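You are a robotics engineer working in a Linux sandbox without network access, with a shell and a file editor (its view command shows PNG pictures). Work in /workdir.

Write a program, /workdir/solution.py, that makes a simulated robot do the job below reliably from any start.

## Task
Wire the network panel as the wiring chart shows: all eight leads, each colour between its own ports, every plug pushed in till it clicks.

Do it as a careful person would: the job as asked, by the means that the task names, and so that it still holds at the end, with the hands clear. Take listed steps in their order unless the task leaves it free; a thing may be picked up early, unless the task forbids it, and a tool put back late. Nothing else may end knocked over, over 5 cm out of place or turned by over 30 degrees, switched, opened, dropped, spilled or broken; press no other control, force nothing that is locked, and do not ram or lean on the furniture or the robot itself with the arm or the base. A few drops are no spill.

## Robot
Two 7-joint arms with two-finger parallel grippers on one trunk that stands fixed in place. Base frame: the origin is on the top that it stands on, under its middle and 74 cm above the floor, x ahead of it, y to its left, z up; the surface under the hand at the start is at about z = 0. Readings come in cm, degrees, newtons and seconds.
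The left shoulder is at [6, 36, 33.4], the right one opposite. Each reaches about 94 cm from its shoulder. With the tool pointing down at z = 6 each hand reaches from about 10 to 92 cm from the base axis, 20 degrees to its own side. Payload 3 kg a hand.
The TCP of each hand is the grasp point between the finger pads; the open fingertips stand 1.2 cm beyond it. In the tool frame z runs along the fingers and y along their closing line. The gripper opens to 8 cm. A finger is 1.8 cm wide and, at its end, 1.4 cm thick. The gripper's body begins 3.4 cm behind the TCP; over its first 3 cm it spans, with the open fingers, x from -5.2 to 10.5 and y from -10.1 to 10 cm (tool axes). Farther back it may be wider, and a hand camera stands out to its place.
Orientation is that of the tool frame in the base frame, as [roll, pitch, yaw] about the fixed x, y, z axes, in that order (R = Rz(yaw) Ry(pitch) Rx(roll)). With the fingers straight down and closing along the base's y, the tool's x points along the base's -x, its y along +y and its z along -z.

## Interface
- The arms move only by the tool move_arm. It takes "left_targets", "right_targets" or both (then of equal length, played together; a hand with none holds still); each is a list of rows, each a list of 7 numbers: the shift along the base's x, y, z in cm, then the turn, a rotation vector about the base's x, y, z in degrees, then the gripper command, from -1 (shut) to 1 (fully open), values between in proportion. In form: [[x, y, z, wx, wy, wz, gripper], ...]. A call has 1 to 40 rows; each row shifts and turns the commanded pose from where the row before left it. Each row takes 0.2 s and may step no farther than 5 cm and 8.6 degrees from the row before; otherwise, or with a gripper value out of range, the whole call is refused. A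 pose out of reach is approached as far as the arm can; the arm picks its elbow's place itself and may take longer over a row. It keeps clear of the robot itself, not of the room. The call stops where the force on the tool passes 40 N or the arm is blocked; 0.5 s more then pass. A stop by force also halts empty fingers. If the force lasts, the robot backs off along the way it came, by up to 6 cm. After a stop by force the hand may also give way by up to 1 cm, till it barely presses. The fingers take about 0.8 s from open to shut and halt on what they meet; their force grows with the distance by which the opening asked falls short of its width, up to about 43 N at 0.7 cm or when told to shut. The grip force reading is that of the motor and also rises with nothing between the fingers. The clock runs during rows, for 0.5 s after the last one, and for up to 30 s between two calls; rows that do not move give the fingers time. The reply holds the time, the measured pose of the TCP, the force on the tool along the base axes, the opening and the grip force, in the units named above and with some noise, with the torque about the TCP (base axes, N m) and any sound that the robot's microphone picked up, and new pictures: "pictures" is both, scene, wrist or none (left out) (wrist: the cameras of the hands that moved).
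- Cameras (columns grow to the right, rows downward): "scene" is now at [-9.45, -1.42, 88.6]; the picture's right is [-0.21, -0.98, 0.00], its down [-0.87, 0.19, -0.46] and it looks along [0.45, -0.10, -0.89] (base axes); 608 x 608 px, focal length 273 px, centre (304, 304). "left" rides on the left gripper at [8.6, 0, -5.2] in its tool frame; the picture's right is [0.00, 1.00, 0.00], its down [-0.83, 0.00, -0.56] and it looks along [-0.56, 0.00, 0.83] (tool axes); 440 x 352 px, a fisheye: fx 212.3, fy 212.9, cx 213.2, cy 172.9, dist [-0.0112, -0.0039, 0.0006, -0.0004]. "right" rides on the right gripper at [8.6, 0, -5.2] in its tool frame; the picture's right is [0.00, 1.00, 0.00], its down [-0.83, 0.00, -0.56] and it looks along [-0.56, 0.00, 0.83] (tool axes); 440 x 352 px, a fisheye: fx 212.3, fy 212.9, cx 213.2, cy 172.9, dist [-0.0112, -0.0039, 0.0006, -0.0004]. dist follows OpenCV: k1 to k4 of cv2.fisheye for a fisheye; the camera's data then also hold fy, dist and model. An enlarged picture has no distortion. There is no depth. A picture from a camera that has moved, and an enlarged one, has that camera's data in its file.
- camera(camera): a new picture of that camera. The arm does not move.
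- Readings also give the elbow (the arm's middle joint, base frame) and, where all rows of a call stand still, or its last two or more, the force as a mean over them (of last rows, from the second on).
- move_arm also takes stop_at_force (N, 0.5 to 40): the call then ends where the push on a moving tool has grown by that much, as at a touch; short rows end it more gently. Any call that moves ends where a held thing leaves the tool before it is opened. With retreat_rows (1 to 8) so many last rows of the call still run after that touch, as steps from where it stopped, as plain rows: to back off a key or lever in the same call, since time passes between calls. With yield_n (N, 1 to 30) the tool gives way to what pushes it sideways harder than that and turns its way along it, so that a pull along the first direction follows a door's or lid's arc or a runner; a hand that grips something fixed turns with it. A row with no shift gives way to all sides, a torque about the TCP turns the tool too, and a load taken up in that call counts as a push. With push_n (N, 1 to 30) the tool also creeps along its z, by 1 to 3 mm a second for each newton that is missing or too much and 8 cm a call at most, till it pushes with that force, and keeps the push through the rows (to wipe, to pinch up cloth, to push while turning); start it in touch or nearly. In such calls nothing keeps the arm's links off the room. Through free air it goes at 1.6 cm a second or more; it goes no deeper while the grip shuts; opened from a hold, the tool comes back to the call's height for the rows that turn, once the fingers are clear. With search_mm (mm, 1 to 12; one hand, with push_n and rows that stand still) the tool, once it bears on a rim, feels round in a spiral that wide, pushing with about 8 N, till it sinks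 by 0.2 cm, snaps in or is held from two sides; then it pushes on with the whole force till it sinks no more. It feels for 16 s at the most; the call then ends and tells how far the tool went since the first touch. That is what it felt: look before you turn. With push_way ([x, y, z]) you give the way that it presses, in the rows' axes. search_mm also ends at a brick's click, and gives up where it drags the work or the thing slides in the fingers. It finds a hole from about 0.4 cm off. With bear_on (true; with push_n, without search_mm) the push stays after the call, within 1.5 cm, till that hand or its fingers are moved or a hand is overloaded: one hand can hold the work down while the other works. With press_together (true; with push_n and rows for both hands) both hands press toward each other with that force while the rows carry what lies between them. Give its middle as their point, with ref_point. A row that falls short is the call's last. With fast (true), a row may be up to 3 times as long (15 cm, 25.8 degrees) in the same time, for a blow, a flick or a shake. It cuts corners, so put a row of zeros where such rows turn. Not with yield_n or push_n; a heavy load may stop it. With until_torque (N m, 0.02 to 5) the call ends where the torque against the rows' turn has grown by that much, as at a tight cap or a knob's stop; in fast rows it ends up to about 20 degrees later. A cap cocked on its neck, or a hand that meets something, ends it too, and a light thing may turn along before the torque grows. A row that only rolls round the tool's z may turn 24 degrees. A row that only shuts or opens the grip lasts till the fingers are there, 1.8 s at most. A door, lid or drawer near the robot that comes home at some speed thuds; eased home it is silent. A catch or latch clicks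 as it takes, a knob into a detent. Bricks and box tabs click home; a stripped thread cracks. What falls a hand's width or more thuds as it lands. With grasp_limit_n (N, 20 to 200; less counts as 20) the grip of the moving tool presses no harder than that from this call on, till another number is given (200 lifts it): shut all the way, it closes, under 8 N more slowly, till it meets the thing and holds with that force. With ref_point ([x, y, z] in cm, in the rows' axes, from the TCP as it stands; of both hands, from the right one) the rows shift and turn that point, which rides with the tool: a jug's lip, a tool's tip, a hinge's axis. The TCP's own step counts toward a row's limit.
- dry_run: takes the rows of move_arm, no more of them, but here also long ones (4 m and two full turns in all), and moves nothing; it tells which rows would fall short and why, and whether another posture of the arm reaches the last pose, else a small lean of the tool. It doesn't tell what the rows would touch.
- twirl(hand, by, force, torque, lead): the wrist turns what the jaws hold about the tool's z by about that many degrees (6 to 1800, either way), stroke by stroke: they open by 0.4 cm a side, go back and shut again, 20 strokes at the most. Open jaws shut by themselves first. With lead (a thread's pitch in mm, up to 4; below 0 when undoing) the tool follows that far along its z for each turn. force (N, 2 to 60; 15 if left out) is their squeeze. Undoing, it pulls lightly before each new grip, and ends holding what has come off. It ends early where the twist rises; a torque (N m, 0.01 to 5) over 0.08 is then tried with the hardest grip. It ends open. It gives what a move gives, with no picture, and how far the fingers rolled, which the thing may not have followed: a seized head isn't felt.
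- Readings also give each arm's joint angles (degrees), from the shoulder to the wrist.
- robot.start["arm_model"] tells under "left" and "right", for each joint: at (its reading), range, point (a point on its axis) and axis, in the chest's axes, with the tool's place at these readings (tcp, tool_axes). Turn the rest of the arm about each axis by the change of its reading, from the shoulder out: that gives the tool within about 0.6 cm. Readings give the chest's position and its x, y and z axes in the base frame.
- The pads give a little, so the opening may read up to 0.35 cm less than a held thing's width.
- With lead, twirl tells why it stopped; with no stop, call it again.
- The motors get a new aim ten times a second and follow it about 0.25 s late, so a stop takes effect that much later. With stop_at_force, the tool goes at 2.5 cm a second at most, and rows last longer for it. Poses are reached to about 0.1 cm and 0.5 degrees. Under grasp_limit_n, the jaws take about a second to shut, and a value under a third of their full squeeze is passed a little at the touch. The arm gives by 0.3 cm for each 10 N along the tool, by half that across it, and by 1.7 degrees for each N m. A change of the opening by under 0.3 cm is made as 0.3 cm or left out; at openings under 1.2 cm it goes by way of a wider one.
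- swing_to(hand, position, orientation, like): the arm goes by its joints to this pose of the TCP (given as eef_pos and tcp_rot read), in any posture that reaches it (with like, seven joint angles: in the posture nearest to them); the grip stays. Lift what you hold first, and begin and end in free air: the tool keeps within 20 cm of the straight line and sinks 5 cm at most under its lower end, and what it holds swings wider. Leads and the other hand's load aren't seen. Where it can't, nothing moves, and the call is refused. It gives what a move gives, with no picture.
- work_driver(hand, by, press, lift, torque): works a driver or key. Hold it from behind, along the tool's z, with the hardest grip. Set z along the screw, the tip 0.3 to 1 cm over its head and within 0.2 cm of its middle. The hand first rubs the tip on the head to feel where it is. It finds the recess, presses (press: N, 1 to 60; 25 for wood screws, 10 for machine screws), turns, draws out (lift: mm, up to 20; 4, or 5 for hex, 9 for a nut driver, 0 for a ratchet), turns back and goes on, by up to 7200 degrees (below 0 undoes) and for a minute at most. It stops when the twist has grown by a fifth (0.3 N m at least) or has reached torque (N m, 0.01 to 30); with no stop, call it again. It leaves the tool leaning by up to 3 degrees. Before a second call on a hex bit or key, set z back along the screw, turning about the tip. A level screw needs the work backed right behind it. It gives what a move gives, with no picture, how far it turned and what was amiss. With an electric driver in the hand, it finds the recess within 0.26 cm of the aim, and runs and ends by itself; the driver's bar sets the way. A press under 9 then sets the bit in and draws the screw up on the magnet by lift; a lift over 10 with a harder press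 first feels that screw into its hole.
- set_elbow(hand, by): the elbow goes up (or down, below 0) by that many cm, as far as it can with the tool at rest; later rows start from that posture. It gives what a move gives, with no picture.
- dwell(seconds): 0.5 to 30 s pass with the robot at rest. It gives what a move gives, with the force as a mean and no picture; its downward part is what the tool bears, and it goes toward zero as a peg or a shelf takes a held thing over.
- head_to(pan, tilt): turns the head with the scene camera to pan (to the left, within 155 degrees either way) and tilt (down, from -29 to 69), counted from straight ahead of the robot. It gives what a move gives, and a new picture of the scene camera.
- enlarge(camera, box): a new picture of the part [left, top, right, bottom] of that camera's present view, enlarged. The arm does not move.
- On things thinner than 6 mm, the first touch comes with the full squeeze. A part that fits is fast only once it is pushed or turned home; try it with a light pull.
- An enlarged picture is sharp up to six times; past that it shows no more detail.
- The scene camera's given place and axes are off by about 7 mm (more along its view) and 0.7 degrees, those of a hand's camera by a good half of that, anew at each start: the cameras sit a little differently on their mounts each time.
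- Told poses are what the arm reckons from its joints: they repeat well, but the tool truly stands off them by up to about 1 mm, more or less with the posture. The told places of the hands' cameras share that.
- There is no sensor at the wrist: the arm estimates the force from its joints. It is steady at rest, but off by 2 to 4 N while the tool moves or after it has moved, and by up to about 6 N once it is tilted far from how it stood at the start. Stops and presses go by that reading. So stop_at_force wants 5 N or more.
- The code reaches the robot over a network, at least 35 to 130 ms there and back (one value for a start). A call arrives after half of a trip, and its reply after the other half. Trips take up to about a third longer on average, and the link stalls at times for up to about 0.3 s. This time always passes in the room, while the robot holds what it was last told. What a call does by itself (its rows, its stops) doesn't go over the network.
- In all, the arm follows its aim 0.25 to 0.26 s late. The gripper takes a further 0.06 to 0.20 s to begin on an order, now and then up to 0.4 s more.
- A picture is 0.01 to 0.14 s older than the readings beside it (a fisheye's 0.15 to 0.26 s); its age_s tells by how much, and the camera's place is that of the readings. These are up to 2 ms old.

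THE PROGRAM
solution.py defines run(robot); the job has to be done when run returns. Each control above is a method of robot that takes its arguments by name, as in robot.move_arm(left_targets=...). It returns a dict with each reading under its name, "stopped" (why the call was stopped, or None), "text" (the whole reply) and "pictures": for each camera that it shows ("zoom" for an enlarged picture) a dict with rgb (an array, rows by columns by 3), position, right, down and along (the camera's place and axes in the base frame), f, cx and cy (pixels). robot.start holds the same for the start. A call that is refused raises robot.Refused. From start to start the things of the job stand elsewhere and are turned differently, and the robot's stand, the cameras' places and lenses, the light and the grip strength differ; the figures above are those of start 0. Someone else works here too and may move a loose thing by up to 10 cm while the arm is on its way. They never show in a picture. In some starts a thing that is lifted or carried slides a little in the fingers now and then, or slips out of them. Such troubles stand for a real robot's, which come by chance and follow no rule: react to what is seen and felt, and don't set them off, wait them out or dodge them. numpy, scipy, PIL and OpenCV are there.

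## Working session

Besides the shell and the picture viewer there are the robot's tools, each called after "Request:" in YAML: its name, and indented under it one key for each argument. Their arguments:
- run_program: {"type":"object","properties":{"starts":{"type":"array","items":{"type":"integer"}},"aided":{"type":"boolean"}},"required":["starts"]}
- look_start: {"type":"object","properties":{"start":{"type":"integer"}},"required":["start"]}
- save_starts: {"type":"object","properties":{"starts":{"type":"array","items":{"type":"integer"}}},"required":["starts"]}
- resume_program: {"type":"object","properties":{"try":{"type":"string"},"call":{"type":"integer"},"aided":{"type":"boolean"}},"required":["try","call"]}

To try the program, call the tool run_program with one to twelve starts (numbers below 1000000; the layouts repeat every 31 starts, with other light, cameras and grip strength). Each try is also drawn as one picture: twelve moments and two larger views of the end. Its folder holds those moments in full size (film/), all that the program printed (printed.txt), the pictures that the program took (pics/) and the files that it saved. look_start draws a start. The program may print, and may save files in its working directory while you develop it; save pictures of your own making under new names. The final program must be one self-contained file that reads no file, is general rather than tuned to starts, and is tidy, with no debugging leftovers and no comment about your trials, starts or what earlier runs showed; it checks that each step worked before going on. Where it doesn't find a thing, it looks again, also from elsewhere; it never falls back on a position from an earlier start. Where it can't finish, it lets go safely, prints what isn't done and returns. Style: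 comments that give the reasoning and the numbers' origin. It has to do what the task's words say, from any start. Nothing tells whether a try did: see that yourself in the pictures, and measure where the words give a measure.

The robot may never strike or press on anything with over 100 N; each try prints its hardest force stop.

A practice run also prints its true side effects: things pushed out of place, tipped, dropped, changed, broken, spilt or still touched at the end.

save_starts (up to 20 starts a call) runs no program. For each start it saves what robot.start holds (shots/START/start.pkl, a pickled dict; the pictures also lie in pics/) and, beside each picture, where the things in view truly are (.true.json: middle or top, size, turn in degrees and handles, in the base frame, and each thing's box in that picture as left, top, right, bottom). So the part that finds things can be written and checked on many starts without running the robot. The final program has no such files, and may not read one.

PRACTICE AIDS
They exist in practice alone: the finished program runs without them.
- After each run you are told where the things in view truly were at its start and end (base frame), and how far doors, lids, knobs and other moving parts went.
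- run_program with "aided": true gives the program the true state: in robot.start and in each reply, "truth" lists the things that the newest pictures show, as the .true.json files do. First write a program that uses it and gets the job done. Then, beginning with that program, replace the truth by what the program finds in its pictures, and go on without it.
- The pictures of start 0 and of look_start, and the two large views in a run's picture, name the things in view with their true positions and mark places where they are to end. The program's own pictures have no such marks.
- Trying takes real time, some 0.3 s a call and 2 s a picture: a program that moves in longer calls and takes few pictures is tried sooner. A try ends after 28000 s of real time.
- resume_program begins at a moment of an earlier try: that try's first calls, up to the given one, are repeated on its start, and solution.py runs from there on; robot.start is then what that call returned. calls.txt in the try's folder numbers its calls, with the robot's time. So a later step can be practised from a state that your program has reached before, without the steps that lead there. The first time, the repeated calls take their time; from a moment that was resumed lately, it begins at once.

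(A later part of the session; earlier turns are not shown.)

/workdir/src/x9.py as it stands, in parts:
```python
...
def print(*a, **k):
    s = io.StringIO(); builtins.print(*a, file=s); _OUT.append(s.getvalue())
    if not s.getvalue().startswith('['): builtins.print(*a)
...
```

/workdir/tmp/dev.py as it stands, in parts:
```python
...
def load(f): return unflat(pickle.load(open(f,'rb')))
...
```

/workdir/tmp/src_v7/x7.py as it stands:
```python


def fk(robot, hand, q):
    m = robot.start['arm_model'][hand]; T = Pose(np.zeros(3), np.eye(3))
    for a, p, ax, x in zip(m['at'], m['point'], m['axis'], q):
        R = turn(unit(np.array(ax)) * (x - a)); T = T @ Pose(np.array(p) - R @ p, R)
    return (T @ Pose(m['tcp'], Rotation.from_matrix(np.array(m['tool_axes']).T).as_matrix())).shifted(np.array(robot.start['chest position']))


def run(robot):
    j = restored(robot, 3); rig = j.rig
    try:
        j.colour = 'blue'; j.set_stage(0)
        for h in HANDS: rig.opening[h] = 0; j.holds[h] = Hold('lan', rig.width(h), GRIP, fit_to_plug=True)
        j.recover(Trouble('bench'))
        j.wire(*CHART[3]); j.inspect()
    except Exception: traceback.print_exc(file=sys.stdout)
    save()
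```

```bash
cd /workdir && sed -n 1,420p src/e_job.py
```

```text
# ---------------------------------------------------------------- the hand's shape, and how it holds a plug

# Points on the hand behind its fingers, in the tool frame: the body's edges, the camera, the block opposite, the wrist.
HAND_POINTS = np.array(
    [(sign * x, y, z) for x, z in ((1.3, -3.4), (2, -4.5), (2.9, -10.5)) for sign in (1, -1) for y in range(-10, 11)]
    + [(x, y, z) for x, z in ((9.15, -4.85), (7.3, -6.1), (10.8, -6.8), (-5.2, -4.4)) for y in (-1.2, 0, 1.2)]
    + [about_z(a) @ [5, 0, z] for z in (-12, -19, -26) for a in range(0, 360, 45)])
# What a held plug's cord has to pass, as boxes (middle, half sizes): that block, the palm, the body.
HAND_BOXES = np.array([[(-3.6, 0, -6.3), (1.6, 1.6, 1.9)], [(0, 0, -4), (1.4, 10, 0.6)], [(0, 0, -8), (2.3, 10, 3.5)]])
# The hand as balls (middle, radius), to keep it off the other one: body, wrist, block and camera, fingers.
HAND_BALLS = np.array([(0, y, -7, 3.6) for y in np.arange(-7.5, 8, 2.5)] + [(0, 0, z, 4.6) for z in range(-12, -28, -3)]
                      + [(x, 0, -6.5, 2) for x in (-3.5, 5, 9)] + [(0, y, -1, 2) for y in (-3, 0, 3)])

# A plug's frame in the tool frame. At 33 degrees to the fingers the cord misses the palm and the
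# camera stays 1 cm above the panel; 2.05 cm behind the front face the fingertips stay 0.5 cm above it.
GRIP_ANGLE = 33
GRIP = Pose(np.zeros(3), turn([0, GRIP_ANGLE, 0])) @ Pose([-0.25, 0, 2.05], np.eye(3))


def backed(pose, distance):
    return pose.shifted(-distance * pose.R[:, 2])


def raised(pose, height):
    return pose.shifted(max(height - pose.p[2], 0) * UP)


def leaning(pose, lean):
    return Pose(pose.p, tool_frame(heading_of(camera_side(pose)), lean))


def halfway(hand, a, b):
    """A pose between two others that leads the wrist round the way its last joint allows."""
    middle = (a.p + b.p) / 2
    return Pose(middle, tool_frame(bearing(hand, middle) + SIDE[hand] * (wrist_turn(hand, a) + wrist_turn(hand, b)) / 2))


def elbow_room(hand, tool):
    """How far the wrist stands out from the shoulder, seen from above. Under 29 cm the elbow cannot fold enough."""
    return np.linalg.norm((backed(tool, 20.7).p - SHOULDER[hand])[:2])


def with_elbow_room(hand, tool):
    """The pose itself or, close to the shoulder, one with the wrist pitched away from there."""
    poses = [Pose(tool.p + [pitch / 12, 0, 0], turn([0, pitch, 0]) @ tool.R) for pitch in range(0, 41, 10)]
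    return next((pose for pose in poses if elbow_room(hand, pose) > 34), poses[-1])


def gap_between(tool, other):
    a, b = (pose.outward(HAND_BALLS[:, :3]) for pose in (tool, other))
    return (np.linalg.norm(a[:, None] - b, axis=2) - HAND_BALLS[:, 3] - HAND_BALLS[:, 3, None]).min()


def gripped_width(kind):
    return PLUGS[kind][0][1] - 0.08  # the pads give a little


def gape(kind, skew):
    """The opening for a plug (with no kind, a cord) that lies on the table: narrow, since other leads lie close by."""
    return (gripped_width(kind) + 1.2 if kind else 1.8) + 0.04 * abs(skew)


def is_cord(width):
    return 0.15 < width < 0.65


def crowding(tool, cord):
    """How far the hand would push a cord aside to have 0.2 cm of room."""
    beyond = abs(tool.inward(cord)[:, None] - HAND_BOXES[:, 0]) - HAND_BOXES[:, 1]
    gaps = np.linalg.norm(np.maximum(beyond, 0), axis=2) + np.minimum(beyond.max(2), 0)
    return max(CORD / 2 + 0.2 - gaps.min(), 0)


class Hold:
    """What a hand holds: a plug of some kind, or with none just any part of the lead."""

    def __init__(self, kind, width, grip=None, level=GRIP_ANGLE - 90, fit_to_plug=False):
        self.kind, self.width, self.fit_to_plug = kind, width, fit_to_plug
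        self.grip = grip  # the plug's frame in the tool frame; None for one that was picked off the table
        self.level = level  # the hand's lean at which the plug lies level


def closing_lines(hand, kind, plug):
    """The lines along which the fingers can close on a hanging plug, each with the kind of hold that results."""
    lines = [unit(np.cross(plug.R[:, 2], about_z(SIDE[hand] * heading)[:, 0])) for heading in (90, 108, 126)]
    if kind == "power":
        return [(kind, line) for line in lines]
    axes = {"usb": plug.R[:, 1]} if kind == "usb" else {"lan": plug.R[:, 1], "lan across": plug.R[:, 0]}
    return [(held, axis if axis @ lines[1] > 0 else -axis) for held, axis in axes.items()]


def plan_grips(hand, kind, seen, cord, holder, missed):
    """Ways to grip a hanging plug, best first: how awkward each is (up to about 1: not at all), the hand's path and its hold.

    The block behind the fingers would push the cord, and with it the plug, ahead of it. Rolled by some 16
    degrees and coming in to one side, it passes beside the cord; the pads then right the plug.
    A hold at another angle or across is no use for plugging in, but lets the lead hang anew.
    `missed` tells how the cord ran, in the tool frame, at the grips that have failed."""
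    z, plans = seen.R[:, 2], []
    pivot = Pose([0, 0, -1.75], np.eye(3))  # the pads' middle; the plug gives way to them by a millimetre or two
    for (held, y), flatter in itertools.product(closing_lines(hand, kind, seen), (0, 15, 30)):
        plug, outward = Pose(seen.p, np.column_stack([np.cross(y, z), y, z])), unit(np.cross(UP, y))
        hold = Hold(held, gripped_width(held), Pose(np.zeros(3), turn([0, flatter, 0])) @ GRIP,
                    GRIP_ANGLE + flatter - 90, fit_to_plug=held == kind and not flatter)
        rolled = []
        for roll in range(-20, 21, 4) if hold.fit_to_plug else (-16, 0, 16):
            tool = plug @ pivot.nudged([-0.1, 0, 0.15, roll, 0, 0]) @ pivot.inverse() @ hold.grip.inverse()
            # Turned, leaning or rolled much farther than this, the arm meets the other one, the chart or the table.
            excess = [abs(wrap(SIDE[hand] * heading_of(outward) - 108)) - 32,
                      abs(np.degrees(np.arcsin(-tool.R[:, 2] @ outward)) - 42) - 22,
                      abs(np.degrees(np.arcsin(tool.R[2, 1]))) - 25, 8 * (4 - gap_between(tool, holder))]
            cost = (np.maximum(excess, 0) ** 2).sum() / 12 ** 2 + (roll / 23) ** 4 + 2 * crowding(tool, cord) ** 2
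            cost += 0.25 * abs(outward[0]) + 4 * (not hold.fit_to_plug) + flatter / 30
            cost += sum(1.5 * np.exp(-((tool.inward(cord) - course) ** 2).sum(1).mean()) for course in missed)
            for entry in (-2.2, 0, 2.2):
                aside = tool.shifted(entry * y)
                ahead = max(crowding(aside.shifted(short * outward), cord) for short in (0, 1.5, 3))
                rolled.append((cost + 2 * ahead + 0.02 * abs(entry), [aside.shifted(6 * outward), aside, tool], hold))
        plans.append(min(rolled, key=lambda plan: plan[0]))
    return sorted(plans, key=lambda plan: plan[0])


# ---------------------------------------------------------------- the job

# The chart, in the order of work. At a front port the hand's camera comes down on
# the rear port behind it, so each front port is filled before the one behind.
CHART = [("white", "THERMOSTAT USB", "ROUTER USB"), ("green", "ROUTER LAN 2", "LOCK HUB LAN"),
         ("yellow", "MODEM LAN", "ROUTER WAN"), ("blue", "ROUTER LAN 1", "DOORBELL LAN"),
         ("black", "SUPPLY B", "ROUTER POWER"), ("black", "SUPPLY C", "LOCK HUB POWER"),
         ("black", "SUPPLY A", "MODEM POWER"), ("black", "SUPPLY D", "DOORBELL POWER")]

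PARK = {h: Pose([46, 52 * SIDE[h], 32], tool_frame(90 * SIDE[h])) for h in HANDS}  # out of the scene camera's way
TRAVEL = CHART_HEIGHT + 3.5  # above this height the fingers clear the chart
OVER_CORDS = 10  # a tip that high over the panel clears the arches of the leads that are plugged in
CARRY = 42  # and so does a lead that hangs from this height
# The height at which a plug hangs for each hand to take it. The stage lies
# close before the left shoulder: that arm has room well below it or well above it.
HANG = {"left": 6, "right": 16}
# From where each hand looks at that plug: its swing round the stage and its lean.
STATIONS = {"left": ((10, 20), (-40, 20), (-30, 42)), "right": ((-40, 22), (40, 22), (25, 42))}
MOST_TROUBLES, MOST_ROUNDS = 10, 3  # for each lead
MOST_SECONDS = 5000  # six times what the job takes


class Trouble(Exception):
    """A step did not work; what to do next follows from what the hands still hold."""


class Wiring:
    """Wires one lead after the other.

    A plug lying on the table can only be gripped from above, which is of no use for plugging
    it in. So one hand lifts the lead, the other takes the plug that then hangs down, and the
    first lets go and takes its own plug as that hangs in turn. Each then plugs in its end."""

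    def __init__(self, robot):
        self.rig = Rig(robot)
        self.random = np.random.default_rng(0)  # so that no attempt merely repeats one that failed
        self.panel = {}  # the panel's frame as each hand measures it
        self.holds, self.seated, self.pops = {}, set(), 0
        self.shunned = []  # where plugs lie from which their lead hung badly
        self.reach_on = dict.fromkeys(HANDS, 0.0)  # how much farther than seen each hand has to go for a hanging plug

    def go(self, paths, step=4.5, gently=False):
        if not self.rig.move(paths, step, gently):
            raise Trouble(self.rig.reply["stopped"] or "a hand fell short of its aim")

    def way_out(self, hand):
        """The path that backs an empty hand off whatever it was at, to where it can rise."""
        now, other = self.rig.pose(hand), self.rig.pose(OTHER[hand])
        clear = backed(now, 9 if now.p[2] < TRAVEL else 0)
        if min(gap_between(pose, other) for pose in (clear, raised(clear, TRAVEL))) > 0.5:
            return [clear]
        # Sideways out from under the other hand, but first off the cord that may lie between the fingers.
        clear = backed(now, 6 if gap_between(backed(now, 6), other) > -0.5 else 0)
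        return [clear, clear.shifted([0, 14 * SIDE[hand], 1.5])]

    def park(self, hands):
        """Takes empty hands out of the way."""
        rig, paths = self.rig, {}
        for hand in hands:
            if not rig.is_at(hand, PARK[hand]):
                out = self.way_out(hand)
                above = raised(out[-1], TRAVEL).shifted([0, 7 * SIDE[hand] * (OTHER[hand] in self.holds), 0])
                paths[hand] = out + [above, halfway(hand, above, PARK[hand]), PARK[hand]]
        if paths and not rig.move(paths):
            for hand in paths:  # a swing has to begin in free air
                rig.move({hand: [raised(rig.pose(hand), TRAVEL)]})
        for hand in hands:
            if rig.is_contorted(hand) or not rig.is_at(hand, PARK[hand]):
                rig.swing(hand, PARK[hand])

    # ------------------------------------------------------------ getting to know the place

    def survey(self):
        """Finds panel and chart, and calibrates the three cameras on the panel's ports."""
        rig = self.rig
        self.park(HANDS)
        for _ in range(3):
            rough = find_panel(rig.look("scene", [35, 0, 0], 55))
            if rough is None:
                continue
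            close = self.look_at_panel(rough)
            _, seen, agreeing = adjust([close], rough)
            if agreeing >= 8 and all(self.calibrate(hand, seen) for hand in HANDS):
                break
        else:
            raise Trouble("the panel was not found")
        panel = self.panel["left"]
        rig.gains["scene"] = rig.gains["scene"] * colour_gains([close], seen)
        error = close.told.inverse() @ panel @ seen.inverse() @ close.camera
        rig.camera_error["scene"] = np.append(error.p, turn_between(np.eye(3), error.R))
        self.table, self.bare = panel.p[2] - TOP, (self.look_at_panel(panel), panel)
        self.panel_offsets = {hand: panel.inverse() @ self.panel[hand] for hand in HANDS}
        self.chart = self.look_for_chart()
        if self.chart is None:
            raise Trouble("the chart was not found")

    def calibrate(self, hand, rough):
        rig, s, views = self.rig, SIDE[hand], []
        # Headings and leans far apart tell the camera's error from the panel's place.
        for heading, lean, u, v, distance in [(150, -15, 8, 0, 25), (90, -5, 6, 8, 22), (0, 15, 6, 9, 21),
                                              (0, -22, 6, 0, 26), (0, 15, 6, -9, 21)]:
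            point = rough.outward([u, s * v, 0])
            rig.move({hand: [rig.aimed_at(hand, point, distance, rough.R @ tool_frame(s * heading, lean))]})
            views.append(rig.look(hand, point, 13))
        self.park([hand])
        error, panel, agreeing = adjust(views, rough)
        if agreeing < 25:  # the five views show about 55
            return False
        rig.camera_error[hand], self.panel[hand] = error, panel
        rig.gains[hand] = rig.gains[hand] * colour_gains(views, panel)
        return True

    def look_at_panel(self, panel):
        return self.rig.look("scene", panel.outward([5, 0, 0]), 25)

    def look_for_chart(self):
        return find_chart(self.rig.look("scene", self.panel["left"].outward([22, 0, -TOP]), 38), self.panel["left"])

    def follow_panel(self):
        """Keeps track of the panel, which lies loose; returns the view that shows it, or None."""
        view = self.look_at_panel(self.panel["left"])
        now = refind_panel(view, self.panel["left"], *self.bare)
        rough = None if now else find_panel(self.rig.look("scene", [35, 0, 0], 55))
        if rough:
            rough.p[2] = self.table + TOP
            view = self.look_at_panel(rough)
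            now = refind_panel(view, rough, *self.bare)
        if now:
            self.panel = {hand: now @ self.panel_offsets[hand] for hand in HANDS}
            return view
        return None

    def inspect(self):
        """Checks that no plug has been pulled out again, which the microphone hears as a pop."""
        self.park(HANDS)
        view, popped = self.follow_panel(), self.rig.heard("pop") > self.pops
        self.chart, self.pops = self.look_for_chart() or self.chart, self.rig.heard("pop")
        for name in sorted(self.seated) if view else ():
            if emptiness(view, self.panel["left"], *self.bare, name) > (0.55 if popped else 0.85):
                print(f"the plug has come out of {name}")
                self.seated.remove(name)

    def ground(self, points, margin):
        """The height of the table, panel, plugged-in plugs, chart or wall under these points, or within `margin` of them."""
        u, v, _ = np.moveaxis(self.panel["left"].inward(points), -1, 0)
        height = np.where((abs(u - 4.5) < 10 + margin) & (abs(v) < 19 + margin), TOP, 0)
        for name in self.seated:
            near = np.hypot(u - PORTS[name][0], v - PORTS[name][1]) < 0.75 + margin
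            height = np.where(near, TOP + BODY_LENGTH + BOOT_LENGTH, height)
        behind, across, _ = np.moveaxis(self.chart.inward(points), -1, 0)
        sheet = np.minimum((behind + margin) * np.tan(np.radians(CHART_SLOPE)), CHART_HEIGHT)
        height = np.maximum(height, np.where(abs(across) < CHART_HALF_WIDTH + margin, sheet, 0))
        # The table reaches 70 cm ahead and 21 cm beyond the chart's foot at least; then a wall may rise.
        return np.where(points[..., 0] + margin > max(70, self.chart.p[0] + 21), 100, height)

    def is_clear(self, tool, margin):
        points = tool.outward(HAND_POINTS)
        return (points[:, 2] > self.ground(points, margin) + 0.3).all()

    def has_room_on_table(self, tool, opening, margin):
        """Whether the hand is clear there, and both its fingers come down on the table."""
        tips = tool.outward([(x, side * (opening / 2 + y), 1.2) for x in (-0.9, 0.9) for y in (0, 1.4) for side in (1, -1)])
        return self.is_clear(tool, margin) and not self.ground(tips, margin / 2).any()

    # ------------------------------------------------------------ picking a lead off the table

    def spots(self, view, kind, middle, half, per_cm):
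        """Plugs of the lead's colour (with no kind: stretches of its cord) on the free table around a point."""
        frame = Pose([*middle[:2], self.table + (0.6 if kind else 0.25)], np.eye(3))
        grid = level_grid(frame, (-half - 3, half + 3), (-half - 3, half + 3), per_cm)
        # A place counts where neither it nor the line of sight to it meets the panel or the chart.
        toward = (view.camera.p - grid) / (view.camera.p[2] - grid[..., 2:])
        free = np.all([self.ground(grid + height * toward, 0.5) <= height for height in (0, 2.5, 6, 12, 24)], axis=0)
        inner = (abs(grid - frame.p).max(2) < half) & (abs(grid[..., 1] - self.bare[1].p[1]) < 58)  # the table is 130 wide
        return lying_spots(view, self.colour, kind, grid, free & inner & view.holds(view.project(grid), 25))

    def from_above(self, spot, kind, lean, skew):
        """The hand's pose that grips at a spot. Beside a plug the fingertips stay over any cord that lies there."""
        a = np.radians(abs(lean))
        gap = (0.25 if lean else 0.45) if kind else 0.2
        height = self.table + gap + 1.2 * np.cos(a) + 0.9 * np.sin(a)
        return Pose([*spot.p[:2], height], tool_frame(heading_of(spot.R[:, 0]) + skew, lean))

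    def approach(self, hand, tool):
        above = raised(leaning(tool, 0), TRAVEL)
        return [halfway(hand, self.rig.aim[hand], above), above, raised(tool, 10)]

    def way_to(self, spot, kind, skews):
        """A hand that can grip at this spot, with its lean and its skew to the lead; or None.

        Upright, a hand reaches neither near its shoulder nor near the chart. Skewed, it keeps
        off the headings that its last joint can't take, and the pads then turn the plug."""
        if any(np.linalg.norm(spot.p[:2] - place) < 1.5 for place in self.failed):
            return None
        hands = sorted(HANDS, key=lambda h: -SIDE[h] * (spot.p[1] - self.panel[h].p[1]))
        for hand, skew, lean in itertools.product(hands, skews, (0, -25, 25)):
            tool = self.from_above(spot, kind, lean, skew)
            if (-15 < wrist_turn(hand, tool) < 285 and elbow_room(hand, tool) > 32
                    and self.has_room_on_table(tool, gape(kind, skew), 1.0) and self.rig.reaches({hand: self.approach(hand, tool) + [tool]})):
                return hand, lean, skew
        return None

    def grip_lying(self, spot, kind, hand, lean, skew):
        """Looks again from close by, where a lead that was moved meanwhile is missed, and grips."""
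        rig = self.rig
        self.failed.append(spot.p[:2])  # until it has worked
        rig.opening[hand] = gape(kind, skew)
        self.go({hand: self.approach(hand, self.from_above(spot, kind, lean, skew))})
        view, period = rig.look(hand, spot.p, 7), 360 if kind else 180

        def turned(other):
            return wrap(heading_of(other.R[:, 0]) - heading_of(spot.R[:, 0]), period)
        found = [(score - 0.05 * np.linalg.norm(other.p - spot.p), other)
                 for score, _, other in self.spots(view, kind, spot.p, 3.5, 10) if score > 0.5 and abs(turned(other)) < 50]
        if not found:
            raise Trouble("it does not lie where it seemed to")
        closer = max(found, key=lambda f: f[0])[1]
        tool = self.from_above(Pose(closer.p, about_z(turned(closer)) @ spot.R), kind, lean, skew)
        if not self.has_room_on_table(tool, rig.opening[hand], 0.5):
            raise Trouble("there is no room to grip it")
        self.go({hand: [raised(tool, 9), raised(tool, 4.2)]})
        rig.move({hand: [tool]}, step=0.25, stop_at_force=10)  # slowly, since a stop takes effect 0.25 s late
        if rig.pose(hand).p[2] > tool.p[2] + 1.3:  # any less, and the lead may lie as high, on another
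            raise Trouble("the fingers came down on something")
        width = rig.grip(hand, 0)
        held = kind and min((k for k in PLUGS if k.startswith(kind)), key=lambda k: abs(gripped_width(k) - width))
        if kind and abs(gripped_width(held) - width) > 0.2:
            held = None  # a plug that is wedged askew can still be laid down anew
        if not is_cord(width) and not 0.9 < width < 2.1:  # anything between is two cords
            raise Trouble(f"the fingers closed to {width} cm")
        self.holds[hand] = Hold(held, width, level=lean)
        self.failed.clear()

    def lying_plugs(self, views):
        """The plugs of the lead's colour that these views show, the one to be preferred first."""
        plugs = [found for view, middle, half in views for found in self.spots(view, KIND[self.colour], middle, half, 6)]
        least = max([0.5] + [0.7 * score for score, _, _ in plugs])

        def merit(found):
            # By preference a plug with room beside it; the far one, from which the lead peels
            # off toward the robot; and one on the left, which clears the ground under the stage.
            score, crowded, spot = found
            shunned = any(np.linalg.norm(spot.p - place) < 10 for place in self.shunned)
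            return score - 0.6 * crowded + 0.008 * spot.p[0] + 0.003 * spot.p[1] - 0.5 * shunned
        return [spot for score, _, spot in sorted(plugs, key=merit, reverse=True) if score >= least]

    def pick(self):
        """Grips a plug of the lead or, where none can be gripped, its cord."""
        kind, views, plugs = KIND[self.colour], [], []
        self.park(HANDS)
        # The table on either side of the panel; then the strips that the arms can hide, through their own cameras.
        for looks in ([("scene", [40, self.panel[hand].p[1] + 35 * SIDE[hand], 0], 30) for hand in HANDS],
                      [(hand, [x, 50 * SIDE[hand], 0], 18) for hand in HANDS for x in (29, 53)]):
            views += [(self.rig.look(camera, middle, half - 1), middle, half) for camera, middle, half in looks]
            seen = self.lying_plugs(views[-len(looks):])
            for skews, spot in itertools.product([(0,), (15, -15, 30, -30)], seen):
                way = self.way_to(spot, kind, skews)
                if way:
                    return self.grip_lying(spot, kind, *way)
            plugs += seen

        def cord_merit(found):  # a clear stretch close to a plug is surest to belong to the loose lead
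            score, crowded, spot = found
            return score - crowded - 0.03 * min([15] + [abs(np.linalg.norm(spot.p - plug.p) - 7) for plug in plugs])
        cords = [found for view, middle, half in views for found in self.spots(view, None, middle, half, 6)]
        for _, _, spot in sorted(cords, key=cord_merit, reverse=True)[:12]:
            for either_way in (spot, spot.nudged([0, 0, 0, 0, 0, 180])):
                way = self.way_to(either_way, None, (0,))
                if way:
                    return self.grip_lying(either_way, None, *way)
        self.failed.clear()
        raise Trouble("no part of the lead lies where it can be gripped")

    def lift(self, hand):
        """Lifts the lead till it hangs free."""
        rig, hold = self.rig, self.holds[hand]
        now = rig.pose(hand)
        top = raised(leaning(now, 12 if hold.grip or now.p[2] > 8 else 0), CARRY)
        paths = [[raised(now, 8), raised(now, 20), top]]
        if hold.grip is None and now.p[2] < 8:
            # With the plug's tip turned up, a lead that lies across this one slides off it.
            # Drawn back as it rises, it peels off the table instead of dragging over the others.
            tipped = leaning(now, max(hold.level - 35, -35))
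            paths = [[raised(now, 5), raised(pose, 13).shifted(2 * back), raised(pose, 30).shifted(6 * back), top.shifted(8 * back)]
                     for back in (-camera_side(now) * (hold.kind is not None), 0) for pose in (tipped, now)] + paths
        path = next((path for path in paths if rig.reaches({hand: path})), paths[-1])
        if not rig.move({hand: path}, gently=True) and rig.reply["stopped"]:
            raise Trouble(rig.reply["stopped"])
        if rig.is_contorted(hand) or not rig.is_at(hand, path[-1]):
            upright = Pose(top.p, tool_frame(90 * SIDE[hand], 12))
            rig.swing(hand, upright if 34 < elbow_room(hand, upright) < 68 else raised(PARK[hand], CARRY))
        if rig.is_flipped(hand):
            raise Trouble("the wrist is bent over backward")

    def lay_out(self, hand):
        """Lays the held lead down beside the panel, drawn out to its length: a slack cord would stay standing in an arch."""
```

```bash
cd /workdir && sed -n 420,828p src/e_job.py
```

```text
        """Lays the held lead down beside the panel, drawn out to its length: a slack cord would stay standing in an arch."""
        rig, s, level = self.rig, SIDE[hand], max(self.holds[hand].level, -40)
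        start = np.array([40, self.panel[hand].p[1] + 27 * s, self.table])
        for heading in s * np.linspace(self.random.uniform(42, 58), 75, 4):  # outward as far as the chart demands
            path = [Pose(start + about_z(heading) @ [on, 0, height], tool_frame(heading, share * level))
                    for on, height, share in ((0, 36, 0), (0, 31, 0), (14, 21, 0.5), (23, 8, 1), (27, 3.2, 1))]
            if all(self.is_clear(pose, 2) for pose in path):
                break
        self.lift(hand)
        self.go({hand: [halfway(hand, rig.aim[hand], raised(path[0], CARRY))] + path[:2]}, gently=True)
        self.go({hand: path[2:]}, step=2.5)
        del self.holds[hand]
        rig.grip(hand, 3)

    # ------------------------------------------------------------ changing hands

    def set_stage(self, jitter):
        """Leads change hands left of the panel, where one that falls lands on the table; the right arm reaches y = 31."""
        corner = self.chart.outward([0, CHART_HALF_WIDTH, 0])
        self.stage = np.array([min(45, corner[0] + 1), min(self.panel["left"].p[1] + 35, 31), self.table])
        self.stage += jitter * self.random.uniform([-3, -2, 0], [0.5, 1, 2.5])

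    def staged(self, hand, outward, height, lean, swing=0):
        """A pose at the stage, that far out on the hand's own side, with its camera facing outward."""
        heading = 90 * SIDE[hand] + swing
        return Pose(self.stage + about_z(heading) @ [outward, 0, height], tool_frame(heading, lean))

    def dangling(self, hand, swing=0):
        """The pose from which the lead's free plug hangs over the stage, with the whole lead swung round by that much.

        The cord arches out of the held plug and hangs 5 to 7 cm beside it."""
        hold = self.holds[hand]
        outward, drop, lean = (5.2, 20.8, 49 + hold.level) if hold.grip else (6.5, 24, max(15 + hold.level, 0))
        return self.staged(hand, outward, HANG[OTHER[hand]] + drop, lean, swing)

    def swinging(self, hand, before, after):
        return [self.dangling(hand, swing) for swing in np.linspace(before, after, 2 + abs(after - before) // 30)]

    def shake(self, holder):
        """Makes the hanging plug follow a swing of the lead: at rest, it stays as it was till it is tugged."""
        pose = self.rig.aim[holder]
        self.go({holder: [pose.shifted(2 * UP), pose]})

    def dangle(self, holder, swing):
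        """Lets the lead hang over the stage, and brings the other hand near."""
        rig, hand = self.rig, OTHER[holder]
        paths = {holder: self.swinging(holder, 0, swing)}
        rig.opening[hand] = 8
        if np.linalg.norm((rig.pose(hand).p - self.stage)[:2]) > 16:
            ready = self.staged(hand, 17, 30, 15)
            paths[hand] = [halfway(hand, rig.aim[hand], ready), ready]
            if not rig.is_at(holder, paths[holder][0], 15, 80) or rig.is_contorted(holder):
                self.lift(holder)
                high = leaning(paths[holder][0], 12).shifted((17 - HANG[hand]) * UP)
                paths[holder][:0] = [halfway(holder, rig.aim[holder], high), high]
        self.go(paths, gently=True)
        if swing:
            self.shake(holder)

    def station(self, hand, swing, lean):
        """A pose from which to look at the hanging plug, clear of the other hand. Closer than 24 cm the hand meets the cord."""
        R, point = tool_frame(90 * SIDE[hand] + swing, lean), self.stage + (HANG[hand] + 5) * UP
        poses = [self.rig.aimed_at(hand, point, distance, R) for distance in range(24, 36)]
        return next((pose for pose in poses if gap_between(pose, self.rig.aim[OTHER[hand]]) > 3.5), poses[-1])

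    def see_hanging(self, hand):
        """The frame of the plug that hangs over the stage, and the course of its cord."""
        rig, kind = self.rig, KIND[self.colour]
        middle, doubtful = self.stage + (HANG[hand] + 3) * UP, []
        for again in range(3):
            rig.call("dwell", seconds=2)  # the views agree only once the plug has stopped swinging
            sights = []
            for swing, lean in STATIONS[hand]:
                rig.move({hand: [self.station(hand, swing + again * self.random.uniform(-3, 3), lean)]})
                sights.append(Sight(rig.look(hand, middle + 2 * UP, 10), self.colour, kind))
            for located in locate_plugs(sights, middle):
                fits = [fit_plug(sights, located.nudged([0, 0, 0, 0, 0, twist]))
                        for twist in ((0,) if kind == "power" else range(0, 180, 30))]
                plug, body, _, moved = max(fits, key=lambda fit: fit[1] + fit[2])
                # A plug at rest fits to 0.55 or more, anything else to 0.35 at most. Against
                # a poor background a plug fits less well, but then in the same place twice.
                if body > 0.5 and moved < 0.1 or body > 0.4 and any(np.linalg.norm(plug.p - p) < 0.25 for p in doubtful):
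                    return plug, trace_cord(sights, plug)
                if body > 0.4:
                    doubtful.append(plug.p)
                    break
        raise Trouble("no plug was seen hanging still")

    def best_swing(self, hand, plug, cord, swing):
        """The swing of the lead at which its plug is best to be gripped; a change has to be worth another look."""
        def cost(other):
            turned = Pose(self.stage, about_z(other - swing)) @ Pose(-self.stage, np.eye(3))
            holder = self.dangling(OTHER[hand], other)
            awkward = plan_grips(hand, self.seats[hand][0], turned @ plug, turned.outward(cord), holder, self.missed)[0][0]
            return awkward + 0.6 * (other != swing) + abs(other - swing) / 120 + abs(other) / 180
        if cost(swing) < 1.2:
            return swing
        for other in sorted(range(-60, 61, 15), key=cost):
            if other == swing or self.rig.reaches({OTHER[hand]: self.swinging(OTHER[hand], swing, other)}):
                return other

    def take_hanging(self, hand):
        """Lets the other hand dangle the lead over the stage, and grips the plug that hangs down."""
        rig, holder, kind = self.rig, OTHER[hand], self.seats[hand][0]
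        # The two plugs of a lead at rest face the same way: to be gripped by other sides, one has to be swung round.
        swing = 60 * SIDE[holder] * ((self.holds[holder].kind == "lan across") != (kind == "lan across"))
        self.dangle(holder, swing)
        plug, cord = self.see_hanging(hand)
        better = self.best_swing(hand, plug, cord, swing)
        if better != swing:
            self.go({holder: self.swinging(holder, swing, better)}, step=2, gently=True)
            self.shake(holder)
            plug, cord = self.see_hanging(hand)
        rise, path, hold = self.choose_grip(hand, plug, cord)
        if rise > 0.3:
            self.go({holder: [rig.aim[holder].shifted(rise * UP)] * 8}, step=1, gently=True)
        self.missed.append(path[-1].inward(cord + rise * UP))  # until it has worked
        self.go({hand: path[:1]})
        self.go({hand: path[1:] + path[-1:]}, step=1.7)
        hold.width = rig.grip(hand, 0)
        if abs(hold.width - gripped_width(hold.kind)) > 0.12:
            rig.grip(hand, 8)
            self.go({hand: path[1::-1]}, step=3)
            raise Trouble(f"the fingers closed to {hold.width} cm")
        self.holds[hand] = hold
        self.go(self.pairing(hand, path[-1], rig.aim[holder]))
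        if not hold.fit_to_plug:
            raise Trouble("the plug could only be gripped askew")
        try:
            self.check_grip(hand, 0.68)
            self.missed.pop()
        finally:
            short_by = hold.grip.inward([0, 0, 0])[0] - GRIP.inward([0, 0, 0])[0]
            self.reach_on[hand] = np.clip(self.reach_on[hand] + 0.35 * short_by, -0.15, 0.45)

    def pairing(self, hand, taking, holding):
        """The paths that bring both hands side by side, from where one has just taken the hanging plug."""
        holder = OTHER[hand]
        low = self.staged(hand, 6, min(taking.p[2] + 6, 24), 30)
        aside = self.dangling(holder).shifted([0, 4 * SIDE[holder], 0])  # swung round, it overhangs the other wrist
        aside.p[2] = holding.p[2] - 1
        return {hand: [taking.shifted(UP), low, self.staged(hand, 7, 26, 20)],
                holder: [aside, aside, self.staged(holder, 7, 26, 20)]}

    def choose_grip(self, hand, plug, cord):
        """The best grip that the arms can make: how far the lead has to be raised for it, the hand's path and its hold."""
        holder = self.rig.aim[OTHER[hand]]
        for awkward, path, hold in plan_grips(hand, self.seats[hand][0], plug, cord, holder, self.missed):
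            on = (path[-1] @ hold.grip).R[:, 0] * -self.reach_on[hand]
            least = max(HANG[hand] - 3 - path[-1].outward(HAND_POINTS)[:, 2].min(), 0)  # the hand reaches far below a tilted plug
            for rise in least + np.arange(5) if awkward < 14 else ():
                poses, up = [pose.shifted(on + rise * UP) for pose in path], holder.shifted(rise * UP)
                if all(self.is_clear(pose, 0.5) for pose in poses):
                    after = self.pairing(hand, poses[-1], up)
                    if self.rig.reaches({hand: poses + after[hand], OTHER[hand]: [up] * len(poses) + after[OTHER[hand]]}):
                        return rise, poses, hold
                    break
        raise Trouble("the plug hangs so that it cannot be gripped")

    def check_grip(self, hand, least, slack=0.0):
        """Measures how the plug sits in the fingers, where it may have slid; returns how well it was seen."""
        hold, tool = self.holds[hand], self.rig.pose(hand)
        view = self.rig.look(hand, (tool @ GRIP).outward([0, 0, -1.1]), 3.4)
        plug, quality = fit_held(Sight(view, self.colour, hold.kind), tool @ GRIP)  # about 0.8; under 0.65 where the plug has swivelled
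        hold.grip = tool.inverse() @ plug
        off_axis, _, behind = hold.grip.inward([0, 0, 0])
        # The fingertips, 1.5 cm below the TCP, must stay over the panel till the plug is home.
        # Held by its very end or edge, a plug swivels in the fingers under the push.
        beyond = [1.6 + behind, -2.85 - behind, -0.4 - off_axis, off_axis - (0.75 if hold.kind == "power" else 0.95)]
        if quality < least or max(beyond) > slack:
            hold.fit_to_plug = False
            raise Trouble("the plug sits badly in the fingers")
        return quality

    def hand_over(self, hand):
        """Leaves the lead to the other hand, letting go where the plug has hardly any way to fall."""
        rig, holder = self.rig, OTHER[hand]
        rig.move({hand: [raised(rig.pose(hand), 24), self.staged(hand, 7, 26, 20), self.staged(hand, 4, HANG[hand] + 4, 40)],
                  holder: [raised(rig.pose(holder), 24), self.staged(holder, 7, 26, 20), self.dangling(holder)]})
        del self.holds[hand]  # also where an arm got stuck: only an empty one can be swung out of that
        rig.grip(hand, 8)
        self.go({hand: [self.staged(hand, 13, HANG[hand] + 8, 35)]})

    # ------------------------------------------------------------ plugging in

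    def choose_seat(self, hand, port):
        """How the hand is to hold its plug, and its heading at the port. Close to the chart it turns outward."""
        kind, s = PORTS[port][2], SIDE[hand]
        ways = {"usb": [(kind, 0)], "lan": [(kind, 0), ("lan across", 90 * s)], "power": [(kind, 0), (kind, 55 * s)]}
        ways, frame = ways[kind][:2 if PORTS[port][0] else 1], port_frame(self.panel[hand], port)
        return next((way for way in ways if self.is_clear(frame @ Pose(np.zeros(3), tool_frame(way[1])) @ GRIP.inverse(), 1.0)), ways[-1])

    def seat(self, hand):
        """The frame of the hand's plug when it is home."""
        return port_frame(self.panel[hand], self.ports[hand]) @ Pose(np.zeros(3), tool_frame(self.seats[hand][1]))

    def over_port(self, hand, height, tilt=0):
        """The hand's pose that has its plug's tip that high over the port, tilted about the tip."""
        hold = self.holds[hand]
        tip = Pose([0, 0, PLUGS[hold.kind][1][2]], np.eye(3))
        return self.seat(hand).nudged([0, 0, -height, 0, tilt, 0]) @ tip.inverse() @ hold.grip.inverse()

    def depth(self, hand):
        return self.over_port(hand, 0).p[2] - self.rig.pose(hand).p[2]

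    def waiting(self, hand):
        """Where a hand waits with its end of the lead, 15 cm from the other's port. The cord's 26 cm let it stay over the arches."""
        panel = self.panel[hand]
        point = self.seat(OTHER[hand]).p + panel.R @ [0, 15 * SIDE[hand], OVER_CORDS + 3]
        return with_elbow_room(hand, Pose(point, panel.R @ tool_frame(90 * SIDE[hand], 20)))

    def carrying(self, hand):
        """The paths that take one hand over its port, with the other beside it."""
        hover, wait = self.over_port(hand, 4), self.waiting(OTHER[hand])
        high = with_elbow_room(hand, Pose(hover.p + 13 * UP, tool_frame(90 * SIDE[hand], 20)))
        return {hand: [high, self.over_port(hand, OVER_CORDS + 1), hover],
                OTHER[hand]: [wait.shifted(7 * UP), wait.shifted(2 * UP), wait]}

    def first_to_plug(self):
        """Front ports come first, and of two in a row the outer: there the arm has least room to wait.

        Where the hands have swapped ports, the inner one comes first, so that the arms never cross."""
        u, v = ({hand: PORTS[self.ports[hand]][k] for hand in HANDS} for k in (0, 1))
        order = sorted(HANDS, key=lambda h: (u[h], -abs(v[h])) if v["left"] > v["right"] else abs(v[h]))
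        return next((hand for hand in order if self.rig.reaches(self.carrying(hand))), order[0])

    def aim_at_port(self, hand):
        """Corrects the panel's frame by where the hand's camera sees the port: a pull on a lead can shift the panel."""
        panel, port = self.panel[hand], self.seat(hand).p
        view = self.rig.look(hand, port, 3.5)
        pixel = find_port(view, panel, self.ports[hand], 1.0)
        if pixel is not None:
            ray = view.ray(pixel)
            self.panel[hand] = panel.shifted(view.camera.p + ray * (port[2] - view.camera.p[2]) / ray[2] - port)
        elif self.follow_panel() and np.linalg.norm(self.seat(hand).p - port) > 0.5:
            raise Trouble("the panel has moved")

    def plug_in(self, hand):
        rig, length = self.rig, PLUGS[self.holds[hand].kind][1][2]
        quality, depths = 0, {}
        # A plug jams when it leans by over 2 degrees, and its lean in the fingers is what the camera sees least
        # well. The closer the tilt that is tried comes to the right one, the deeper the plug gets.
        for _ in range(6):
            deepest = max(depths, key=depths.get, default=0)
            tilt = min((t for t in range(-9, 10, 3) if t not in depths), key=lambda t: (abs(t - deepest), abs(t)))
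            quality = self.check_grip(hand, max(quality - 0.12, 0.66), slack=0.15)  # two looks differ by that much
            self.aim_at_port(hand)
            self.go({hand: [self.over_port(hand, 1.2, tilt), self.over_port(hand, 0.25, tilt)]}, step=1.5)
            snaps = rig.heard("snap")
            rig.press(hand, -UP, 20, 8, yield_n=3)  # yielding, the tip follows the port's chamfer
            if rig.heard("snap") == snaps and self.depth(hand) < 0.4:
                rig.press(hand, -UP, 20, 4, search_mm=4)
            if rig.heard("snap") == snaps and self.depth(hand) > 0.2:
                rig.press(hand, -UP, 28, 8, yield_n=3)
            depths[tilt] = self.depth(hand)
            if rig.heard("snap") > snaps and depths[tilt] > length - 0.5:
                self.seated.add(self.ports[hand])
                return self.let_go(hand)
            self.go({hand: [rig.pose(hand).shifted(2 * UP), self.over_port(hand, 4)]}, step=1.2)
        self.holds[hand].fit_to_plug = False
        raise Trouble(f"the plug did not click into {self.ports[hand]}")

    def let_go(self, hand):
        self.rig.grip(hand, self.holds.pop(hand).width + 0.7)  # the next plug may stand 3.4 cm away
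        # Straight up at first, or a finger rakes that plug's cord. The press has left the commanded pose 1.2 cm deep.
        self.rig.move({hand: [self.rig.pose(hand).shifted(2.8 * UP)]})
        self.park([hand])

    def unplug(self, hand):
        """Takes the plugged-in end out again, so that the lead can hang and its other end be gripped anew."""
        rig, other, kind = self.rig, OTHER[hand], self.seats[hand][0]
        tool = self.seat(hand) @ GRIP.inverse()
        self.park([h for h in HANDS if h not in self.holds])
        rig.opening[hand] = gripped_width(kind) + 0.9
        above = raised(backed(tool, 9), TRAVEL)
        path = [PARK[hand], halfway(hand, PARK[hand], above), above, backed(tool, 9), backed(tool, 3)]
        escort = {other: [raised(rig.pose(other), TOP + OVER_CORDS + 3), self.waiting(other)]} if other in self.holds else {}
        self.go({hand: path, **escort})
        self.go({hand: [tool]}, step=1)
        width = rig.grip(hand, 0)
        self.seated.discard(self.ports[hand])
        if abs(width - gripped_width(kind)) > 0.2:
            raise Trouble(f"there is no plug in {self.ports[hand]}")
        self.holds[hand], self.pops = Hold(kind, width, GRIP, fit_to_plug=True), self.pops + 1
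        self.go({hand: [tool.shifted(3 * UP)]}, step=0.7)

    # ------------------------------------------------------------ one lead, and all

    def next_step(self):
        to_plug = [hand for hand in HANDS if self.ports[hand] not in self.seated]
        unfit = [hand for hand, hold in self.holds.items() if not hold.fit_to_plug]
        if len(to_plug) == 1:
            hand = to_plug[0]
            if hand in self.holds and hand not in unfit:
                high = self.over_port(hand, OVER_CORDS)
                self.go({hand: [raised(self.rig.pose(hand), high.p[2]), high, self.over_port(hand, 4)]}, step=3)
                self.plug_in(hand)
            else:
                self.unplug(OTHER[hand])
        elif len(self.holds) == 2 and unfit:
            self.hand_over(min(unfit, key=lambda h: self.holds[h].kind is not None))
        elif len(self.holds) == 2:
            for hand in HANDS:
                self.rig.raise_elbow(hand)
            hand = self.first_to_plug()
            self.go(self.carrying(hand))
            self.plug_in(hand)
        elif self.holds:
            (holder, hold), = self.holds.items()
            if hold.kind:
                self.take_hanging(OTHER[holder])
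            else:
                self.lay_out(holder)
        else:
            self.pick()

    def recover(self, trouble):
        """After trouble: notes what has slipped out of the fingers, and clears away the hands that hold nothing."""
        rig = self.rig
        print(f"{self.colour} lead: {trouble}")
        rig.call("dwell", seconds=0.8)  # for the fingers to shut
        for hand, hold in list(self.holds.items()):
            if is_cord(rig.width(hand)):
                self.holds[hand] = Hold(None, rig.width(hand), level=0)
            elif abs(rig.width(hand) - hold.width) > 0.35:
                del self.holds[hand]
        for hand in HANDS:
            if len(self.holds) == 2 and rig.is_flipped(hand):  # it leaves the lead to the other hand
                del self.holds[hand]
        empty = [hand for hand in HANDS if hand not in self.holds]
        for hand in empty:
            if rig.opening[hand] == 0:
                rig.grip(hand, rig.width(hand) + 1.3)
        self.park(empty)
        self.follow_panel()
        self.set_stage(jitter=1)

    def put_down(self):
        """Empties the hands without letting the lead fall."""
        if self.seated.intersection(self.ports.values()):
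            for hand in list(self.holds):
                self.let_go(hand)
        if len(self.holds) == 2:
            self.hand_over(min(HANDS, key=lambda h: self.holds[h].fit_to_plug))
        for hand in list(self.holds):
            self.park([OTHER[hand]])
            self.lay_out(hand)
            self.shunned.append(self.rig.pose(hand).p)

    def give_up(self):
        """Empties the hands in any case: if the lead cannot be laid out, it is lowered where it is."""
        try:
            self.put_down()
        except Trouble as trouble:
            self.recover(trouble)
        if self.holds:
            poses = {hand: self.rig.pose(hand) for hand in self.holds}
            drop = min(pose.p[2] - 5 - self.ground(pose.p, 10) for pose in poses.values())
            self.rig.move({hand: [pose.shifted(-max(drop, 0) * UP)] for hand, pose in poses.items()}, stop_at_force=10)
        for hand in list(self.holds):
            self.let_go(hand)

    def has_time(self):
        return self.rig.reply["clock"] < MOST_SECONDS

    def wire(self, colour, *ports):
        """Plugs in both ends of a lead, or gives up; the hands end empty."""
        self.colour, self.failed, self.missed = colour, [], []
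        # Each hand takes the port on its side, unless that lies too close to its shoulder.
        for order in (-1, 1):
            self.ports = dict(zip(HANDS, sorted(ports, key=lambda name: order * PORTS[name][1])))
            self.seats = {hand: self.choose_seat(hand, self.ports[hand]) for hand in HANDS}
            if all(elbow_room(hand, self.seat(hand) @ GRIP.inverse()) > 30.5 for hand in HANDS if not self.seats[hand][1]):
                break
        self.set_stage(jitter=0)
        troubles = when_picked = 0
        while not self.seated.issuperset(ports) and troubles < MOST_TROUBLES and self.has_time():
            if not self.holds:
                when_picked = troubles
            try:
                if troubles - when_picked >= 4:  # better begun afresh
                    self.put_down()
                else:
                    self.next_step()
            except Trouble as trouble:
                troubles += 1
                self.recover(trouble)
        self.give_up()

    def wire_all(self):
        rounds = dict.fromkeys(CHART, 0)
        while self.has_time():
            to_do = [lead for lead in CHART if not self.seated.issuperset(lead[1:]) and rounds[lead] < MOST_ROUNDS]
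            if not to_do:
                break
            rounds[to_do[0]] += 1
            self.wire(*to_do[0])
            self.inspect()


def run(robot):
    job = Wiring(robot)
    try:
        job.survey()
        job.wire_all()
    except Trouble as trouble:
        print(trouble)
    missing = [name for name in PORTS if name not in job.seated]
    print("not plugged in: " + ", ".join(missing) if missing else "all eight leads are plugged in")
```

```bash
cd /workdir && python - <<'E'
import pickle,glob
for f in sorted(glob.glob('shots/*/start.pkl'), key=lambda s:int(s.split('/')[1]))[:40]:
    d=pickle.load(open(f,'rb'))
    print(f.split('/')[1], [d[k] for k in d if k.startswith('head')], end='; ')
E
echo; cat src/x9.py | head -80; cat src/x7.py
```

```text
0 [[-12.2, 62.9]]; 1 [[-13.5, 61.3]]; 2 [[-6.7, 62.3]]; 3 [[-19.2, 64.5]]; 4 [[-5.5, 64.1]]; 5 [[0.1, 63.2]]; 6 [[0.8, 63.1]]; 7 [[-16.5, 63.5]]; 8 [[-12.6, 62.6]]; 9 [[-3.2, 64.2]]; 10 [[-18.4, 55.9]]; 11 [[-3.6, 65.6]]; 12 [[-6.4, 64.1]]; 13 [[-13.3, 61.8]]; 14 [[-22.1, 65.2]]; 15 [[-13.3, 62.2]]; 16 [[-15.6, 64.2]]; 17 [[-10.4, 59.8]]; 18 [[3.1, 68.8]]; 19 [[-5.1, 63.0]]; 


# ======== development only
import pickle, time, traceback, sys
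LOG = []
def flat(o):
    if isinstance(o, (View, Pose)): return {'_': type(o).__name__, **{k: flat(v) for k, v in o.__dict__.items()}}
    if isinstance(o, dict): return {k: flat(v) for k, v in o.items()}
    if isinstance(o, (list, tuple)): return [flat(v) for v in o]
    return o
def dgrip(g):
    t = g.inward([0,0,0]); return f"a{np.degrees(np.arctan2(g.R[0,2], g.R[2,2])):.1f} tcp{t.round(2)}"
def descr(p):
    z=p.R[:,2]; return f"{p.p.round(1)} ax{np.degrees(z[:2]).round(0)} hd{heading_of(p.R[:,0]):.0f}"
JOB = []
def P(*a): print(f"[{JOB[0].rig.reply['clock']:.0f}s c{JOB[0].rig.n}]", *a)
_call = Rig.call
def call(self, control, **a):
    was = np.round(self.reply[a['hand'] + '_joint angles']).astype(int) if 'hand' in a else 0
    self.n = getattr(self, 'n', 0) + 1; t = time.time(); r = _call(self, control, **a)
    self.spent = getattr(self, 'spent', {}); self.spent[control] = round(self.spent.get(control, 0) + time.time() - t)
    if control == 'swing_to': P('swing', a['hand'], was, np.round(r[a['hand'] + '_joint angles']).astype(int))
    if control == 'set_elbow': P('elbow', a['hand'], was, np.round(r[a['hand'] + '_joint angles']).astype(int), (self.pose(a['hand']).p - self.aim[a['hand']].p).round(2), r['text'].splitlines()[0][:80])
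    for l in r['text'].splitlines():
        if l.startswith('heard') and 'snap' not in l: P(l)
    if control != 'dry_run' and r['stopped'] and 'sank' not in r['stopped']: P('STOP', r['stopped'][:110])
    return r
Rig.call = call
_reaches = Rig.reaches
def reaches(self, paths):
    ok = _reaches(self, paths)
    if not ok and sys._getframe(1).f_code.co_name != 'way_to': P('no reach', sys._getframe(1).f_code.co_name, {h: p[-1].p.round(0).tolist() for h, p in paths.items()}, ' '.join(l for l in self.reply['text'].splitlines() if 'short' in l)[:300] if sys._getframe(1).f_code.co_name == 'choose_grip' else '')
    return ok
Rig.reaches = reaches
_move = Rig.move
def move(self, paths, *a, **k):
    ok = _move(self, paths, *a, **k)
    if not ok:
        P('  text:', ' | '.join(l for l in self.reply['text'].splitlines() if not l.startswith(('left_', 'right_', 'clock', 'chest', 'head', 'stop', 'heard')) and 'allow' not in l)[:250])
        for h, p in paths.items(): P('short', sys._getframe(2 if sys._getframe(1).f_code.co_name == 'go' else 1).f_code.co_name, h, p[-1].p.round(1), (self.pose(h).p - p[-1].p).round(1), turn_between(p[-1].R, self.pose(h).R).round(0), np.round(self.reply['left_joint angles']).astype(int), np.round(self.reply['right_joint angles']).astype(int))
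    return ok
Rig.move = move
_look = Rig.look
def look(self, name, point, radius):
    v = _look(self, name, point, radius); j = JOB[0]
    LOG.append(dict(tag=sys._getframe(1).f_code.co_name, name=name, view=v, point=np.array(point), n=self.n, colour=getattr(j, 'colour', None),
                    tool=self.pose(name) if name != 'scene' else None, truth=self.reply.get('truth'), fits=[]))
    return v
Rig.look = look
_fit = fit_plug
def fit_plug(sights, guess, *a, **k):
    r = _fit(sights, guess, *a, **k); LOG[-1]['fits'].append((sights[0].kind, guess, *r)); return r
_press = Rig.press
def press(self, hand, way, force, rows, **o):
    n = self.heard('snap'); _press(self, hand, way, force, rows, **o); j = JOB[0]
    e = j.seat(hand).inverse() @ self.pose(hand) @ j.holds[hand].grip
    P('   press', force, 'search' if 'search_mm' in o else '', 'off', e.p[:2].round(2), 'depth', round(j.depth(hand), 2), turn_between(np.eye(3), e.R).round(1), 'SNAP' if self.heard('snap') > n else '')
Rig.press = press
def wrapm(name, after):
    f = getattr(Wiring, name)
    def g(self, *a, **k):
        r = f(self, *a, **k); after(self, r, *a); return r
    setattr(Wiring, name, g)
wrapm('calibrate', lambda s, r, h, _: r or P('calib failed', h))
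wrapm('survey', lambda s, r: P('chart', s.panel['left'].inward(s.chart.p).round(1), round(heading_of(s.panel['left'].R[:,0]),1), round(heading_of(s.chart.R[:,0]),1)))
wrapm('choose_seat', lambda s, r, h, p: P('==', p, h, *r))
def sp(s, r, v, kind, *a): LOG[-1].setdefault('spots', []).append((kind, r))
wrapm('spots', sp)
wrapm('grip_lying', lambda s, r, t, k, h, l, sk: P(' gripped', h, s.holds[h].kind, 'lean', l, 'skew', sk, s.rig.pose(h).p.round(1), 'moved', (s.rig.pose(h).p - t.p)[:2].round(1), s.rig.width(h), [(round(a, 2), round(b, 2)) for a, b, _ in LOG[-1]['spots'][0][1][:2]]))
_locate = locate_plugs
def locate_plugs(sights, middle):
    r = _locate(sights, middle); LOG[-1]['located'] = r; return r
_see = Wiring.see_hanging
def see_hanging(self, h):
    n = len(LOG)
    try:
        r = _see(self, h); LOG[-1]['cord'] = r[1]; LOG[-1]['plug'] = r[0]; LOG[-1]['want'] = self.seats[h][0]; d = descr(r[0].shifted(-self.stage)); return r
    except Trouble: d = 'none'; raise
    finally: P(' hang', h, d, [tuple(round(x, 2) for x in (len(e['fits']), *max(e['fits'], key=lambda f: f[3] + f[4])[3:])) for e in LOG[n:] if e['fits']], [round(f[3], 2) for f in LOG[-1]['fits']])
Wiring.see_hanging = see_hanging


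def run(robot):
    j = Wiring(robot); rig = j.rig
    try:
        j.survey(); j.park(HANDS)
        A, B = ([(rig.look(c, m, h - 1), m, h) for c, m, h in looks] for looks in ([("scene", [40, j.panel[hand].p[1] + 35 * SIDE[hand], 0], 30) for hand in HANDS],
                      [(hand, [x, 50 * SIDE[hand], 0], 18) for hand in HANDS for x in (29, 53)]))
        for j.colour in KIND:
            a, b = j.lying_plugs(A), j.lying_plugs(B)
            def near(p):
                q = min(a, key=lambda q: np.linalg.norm(q.p - p.p)); d = np.linalg.norm(q.p - p.p)
                return f"{d:.1f}/{turn_between(q.R, p.R)[2]:.0f}" if d < 2 else str(p.p[:2].round())
            print(j.colour, len(a), len(b), [near(p) for p in b])
    except Exception: traceback.print_exc(file=sys.stdout)
    save()
```

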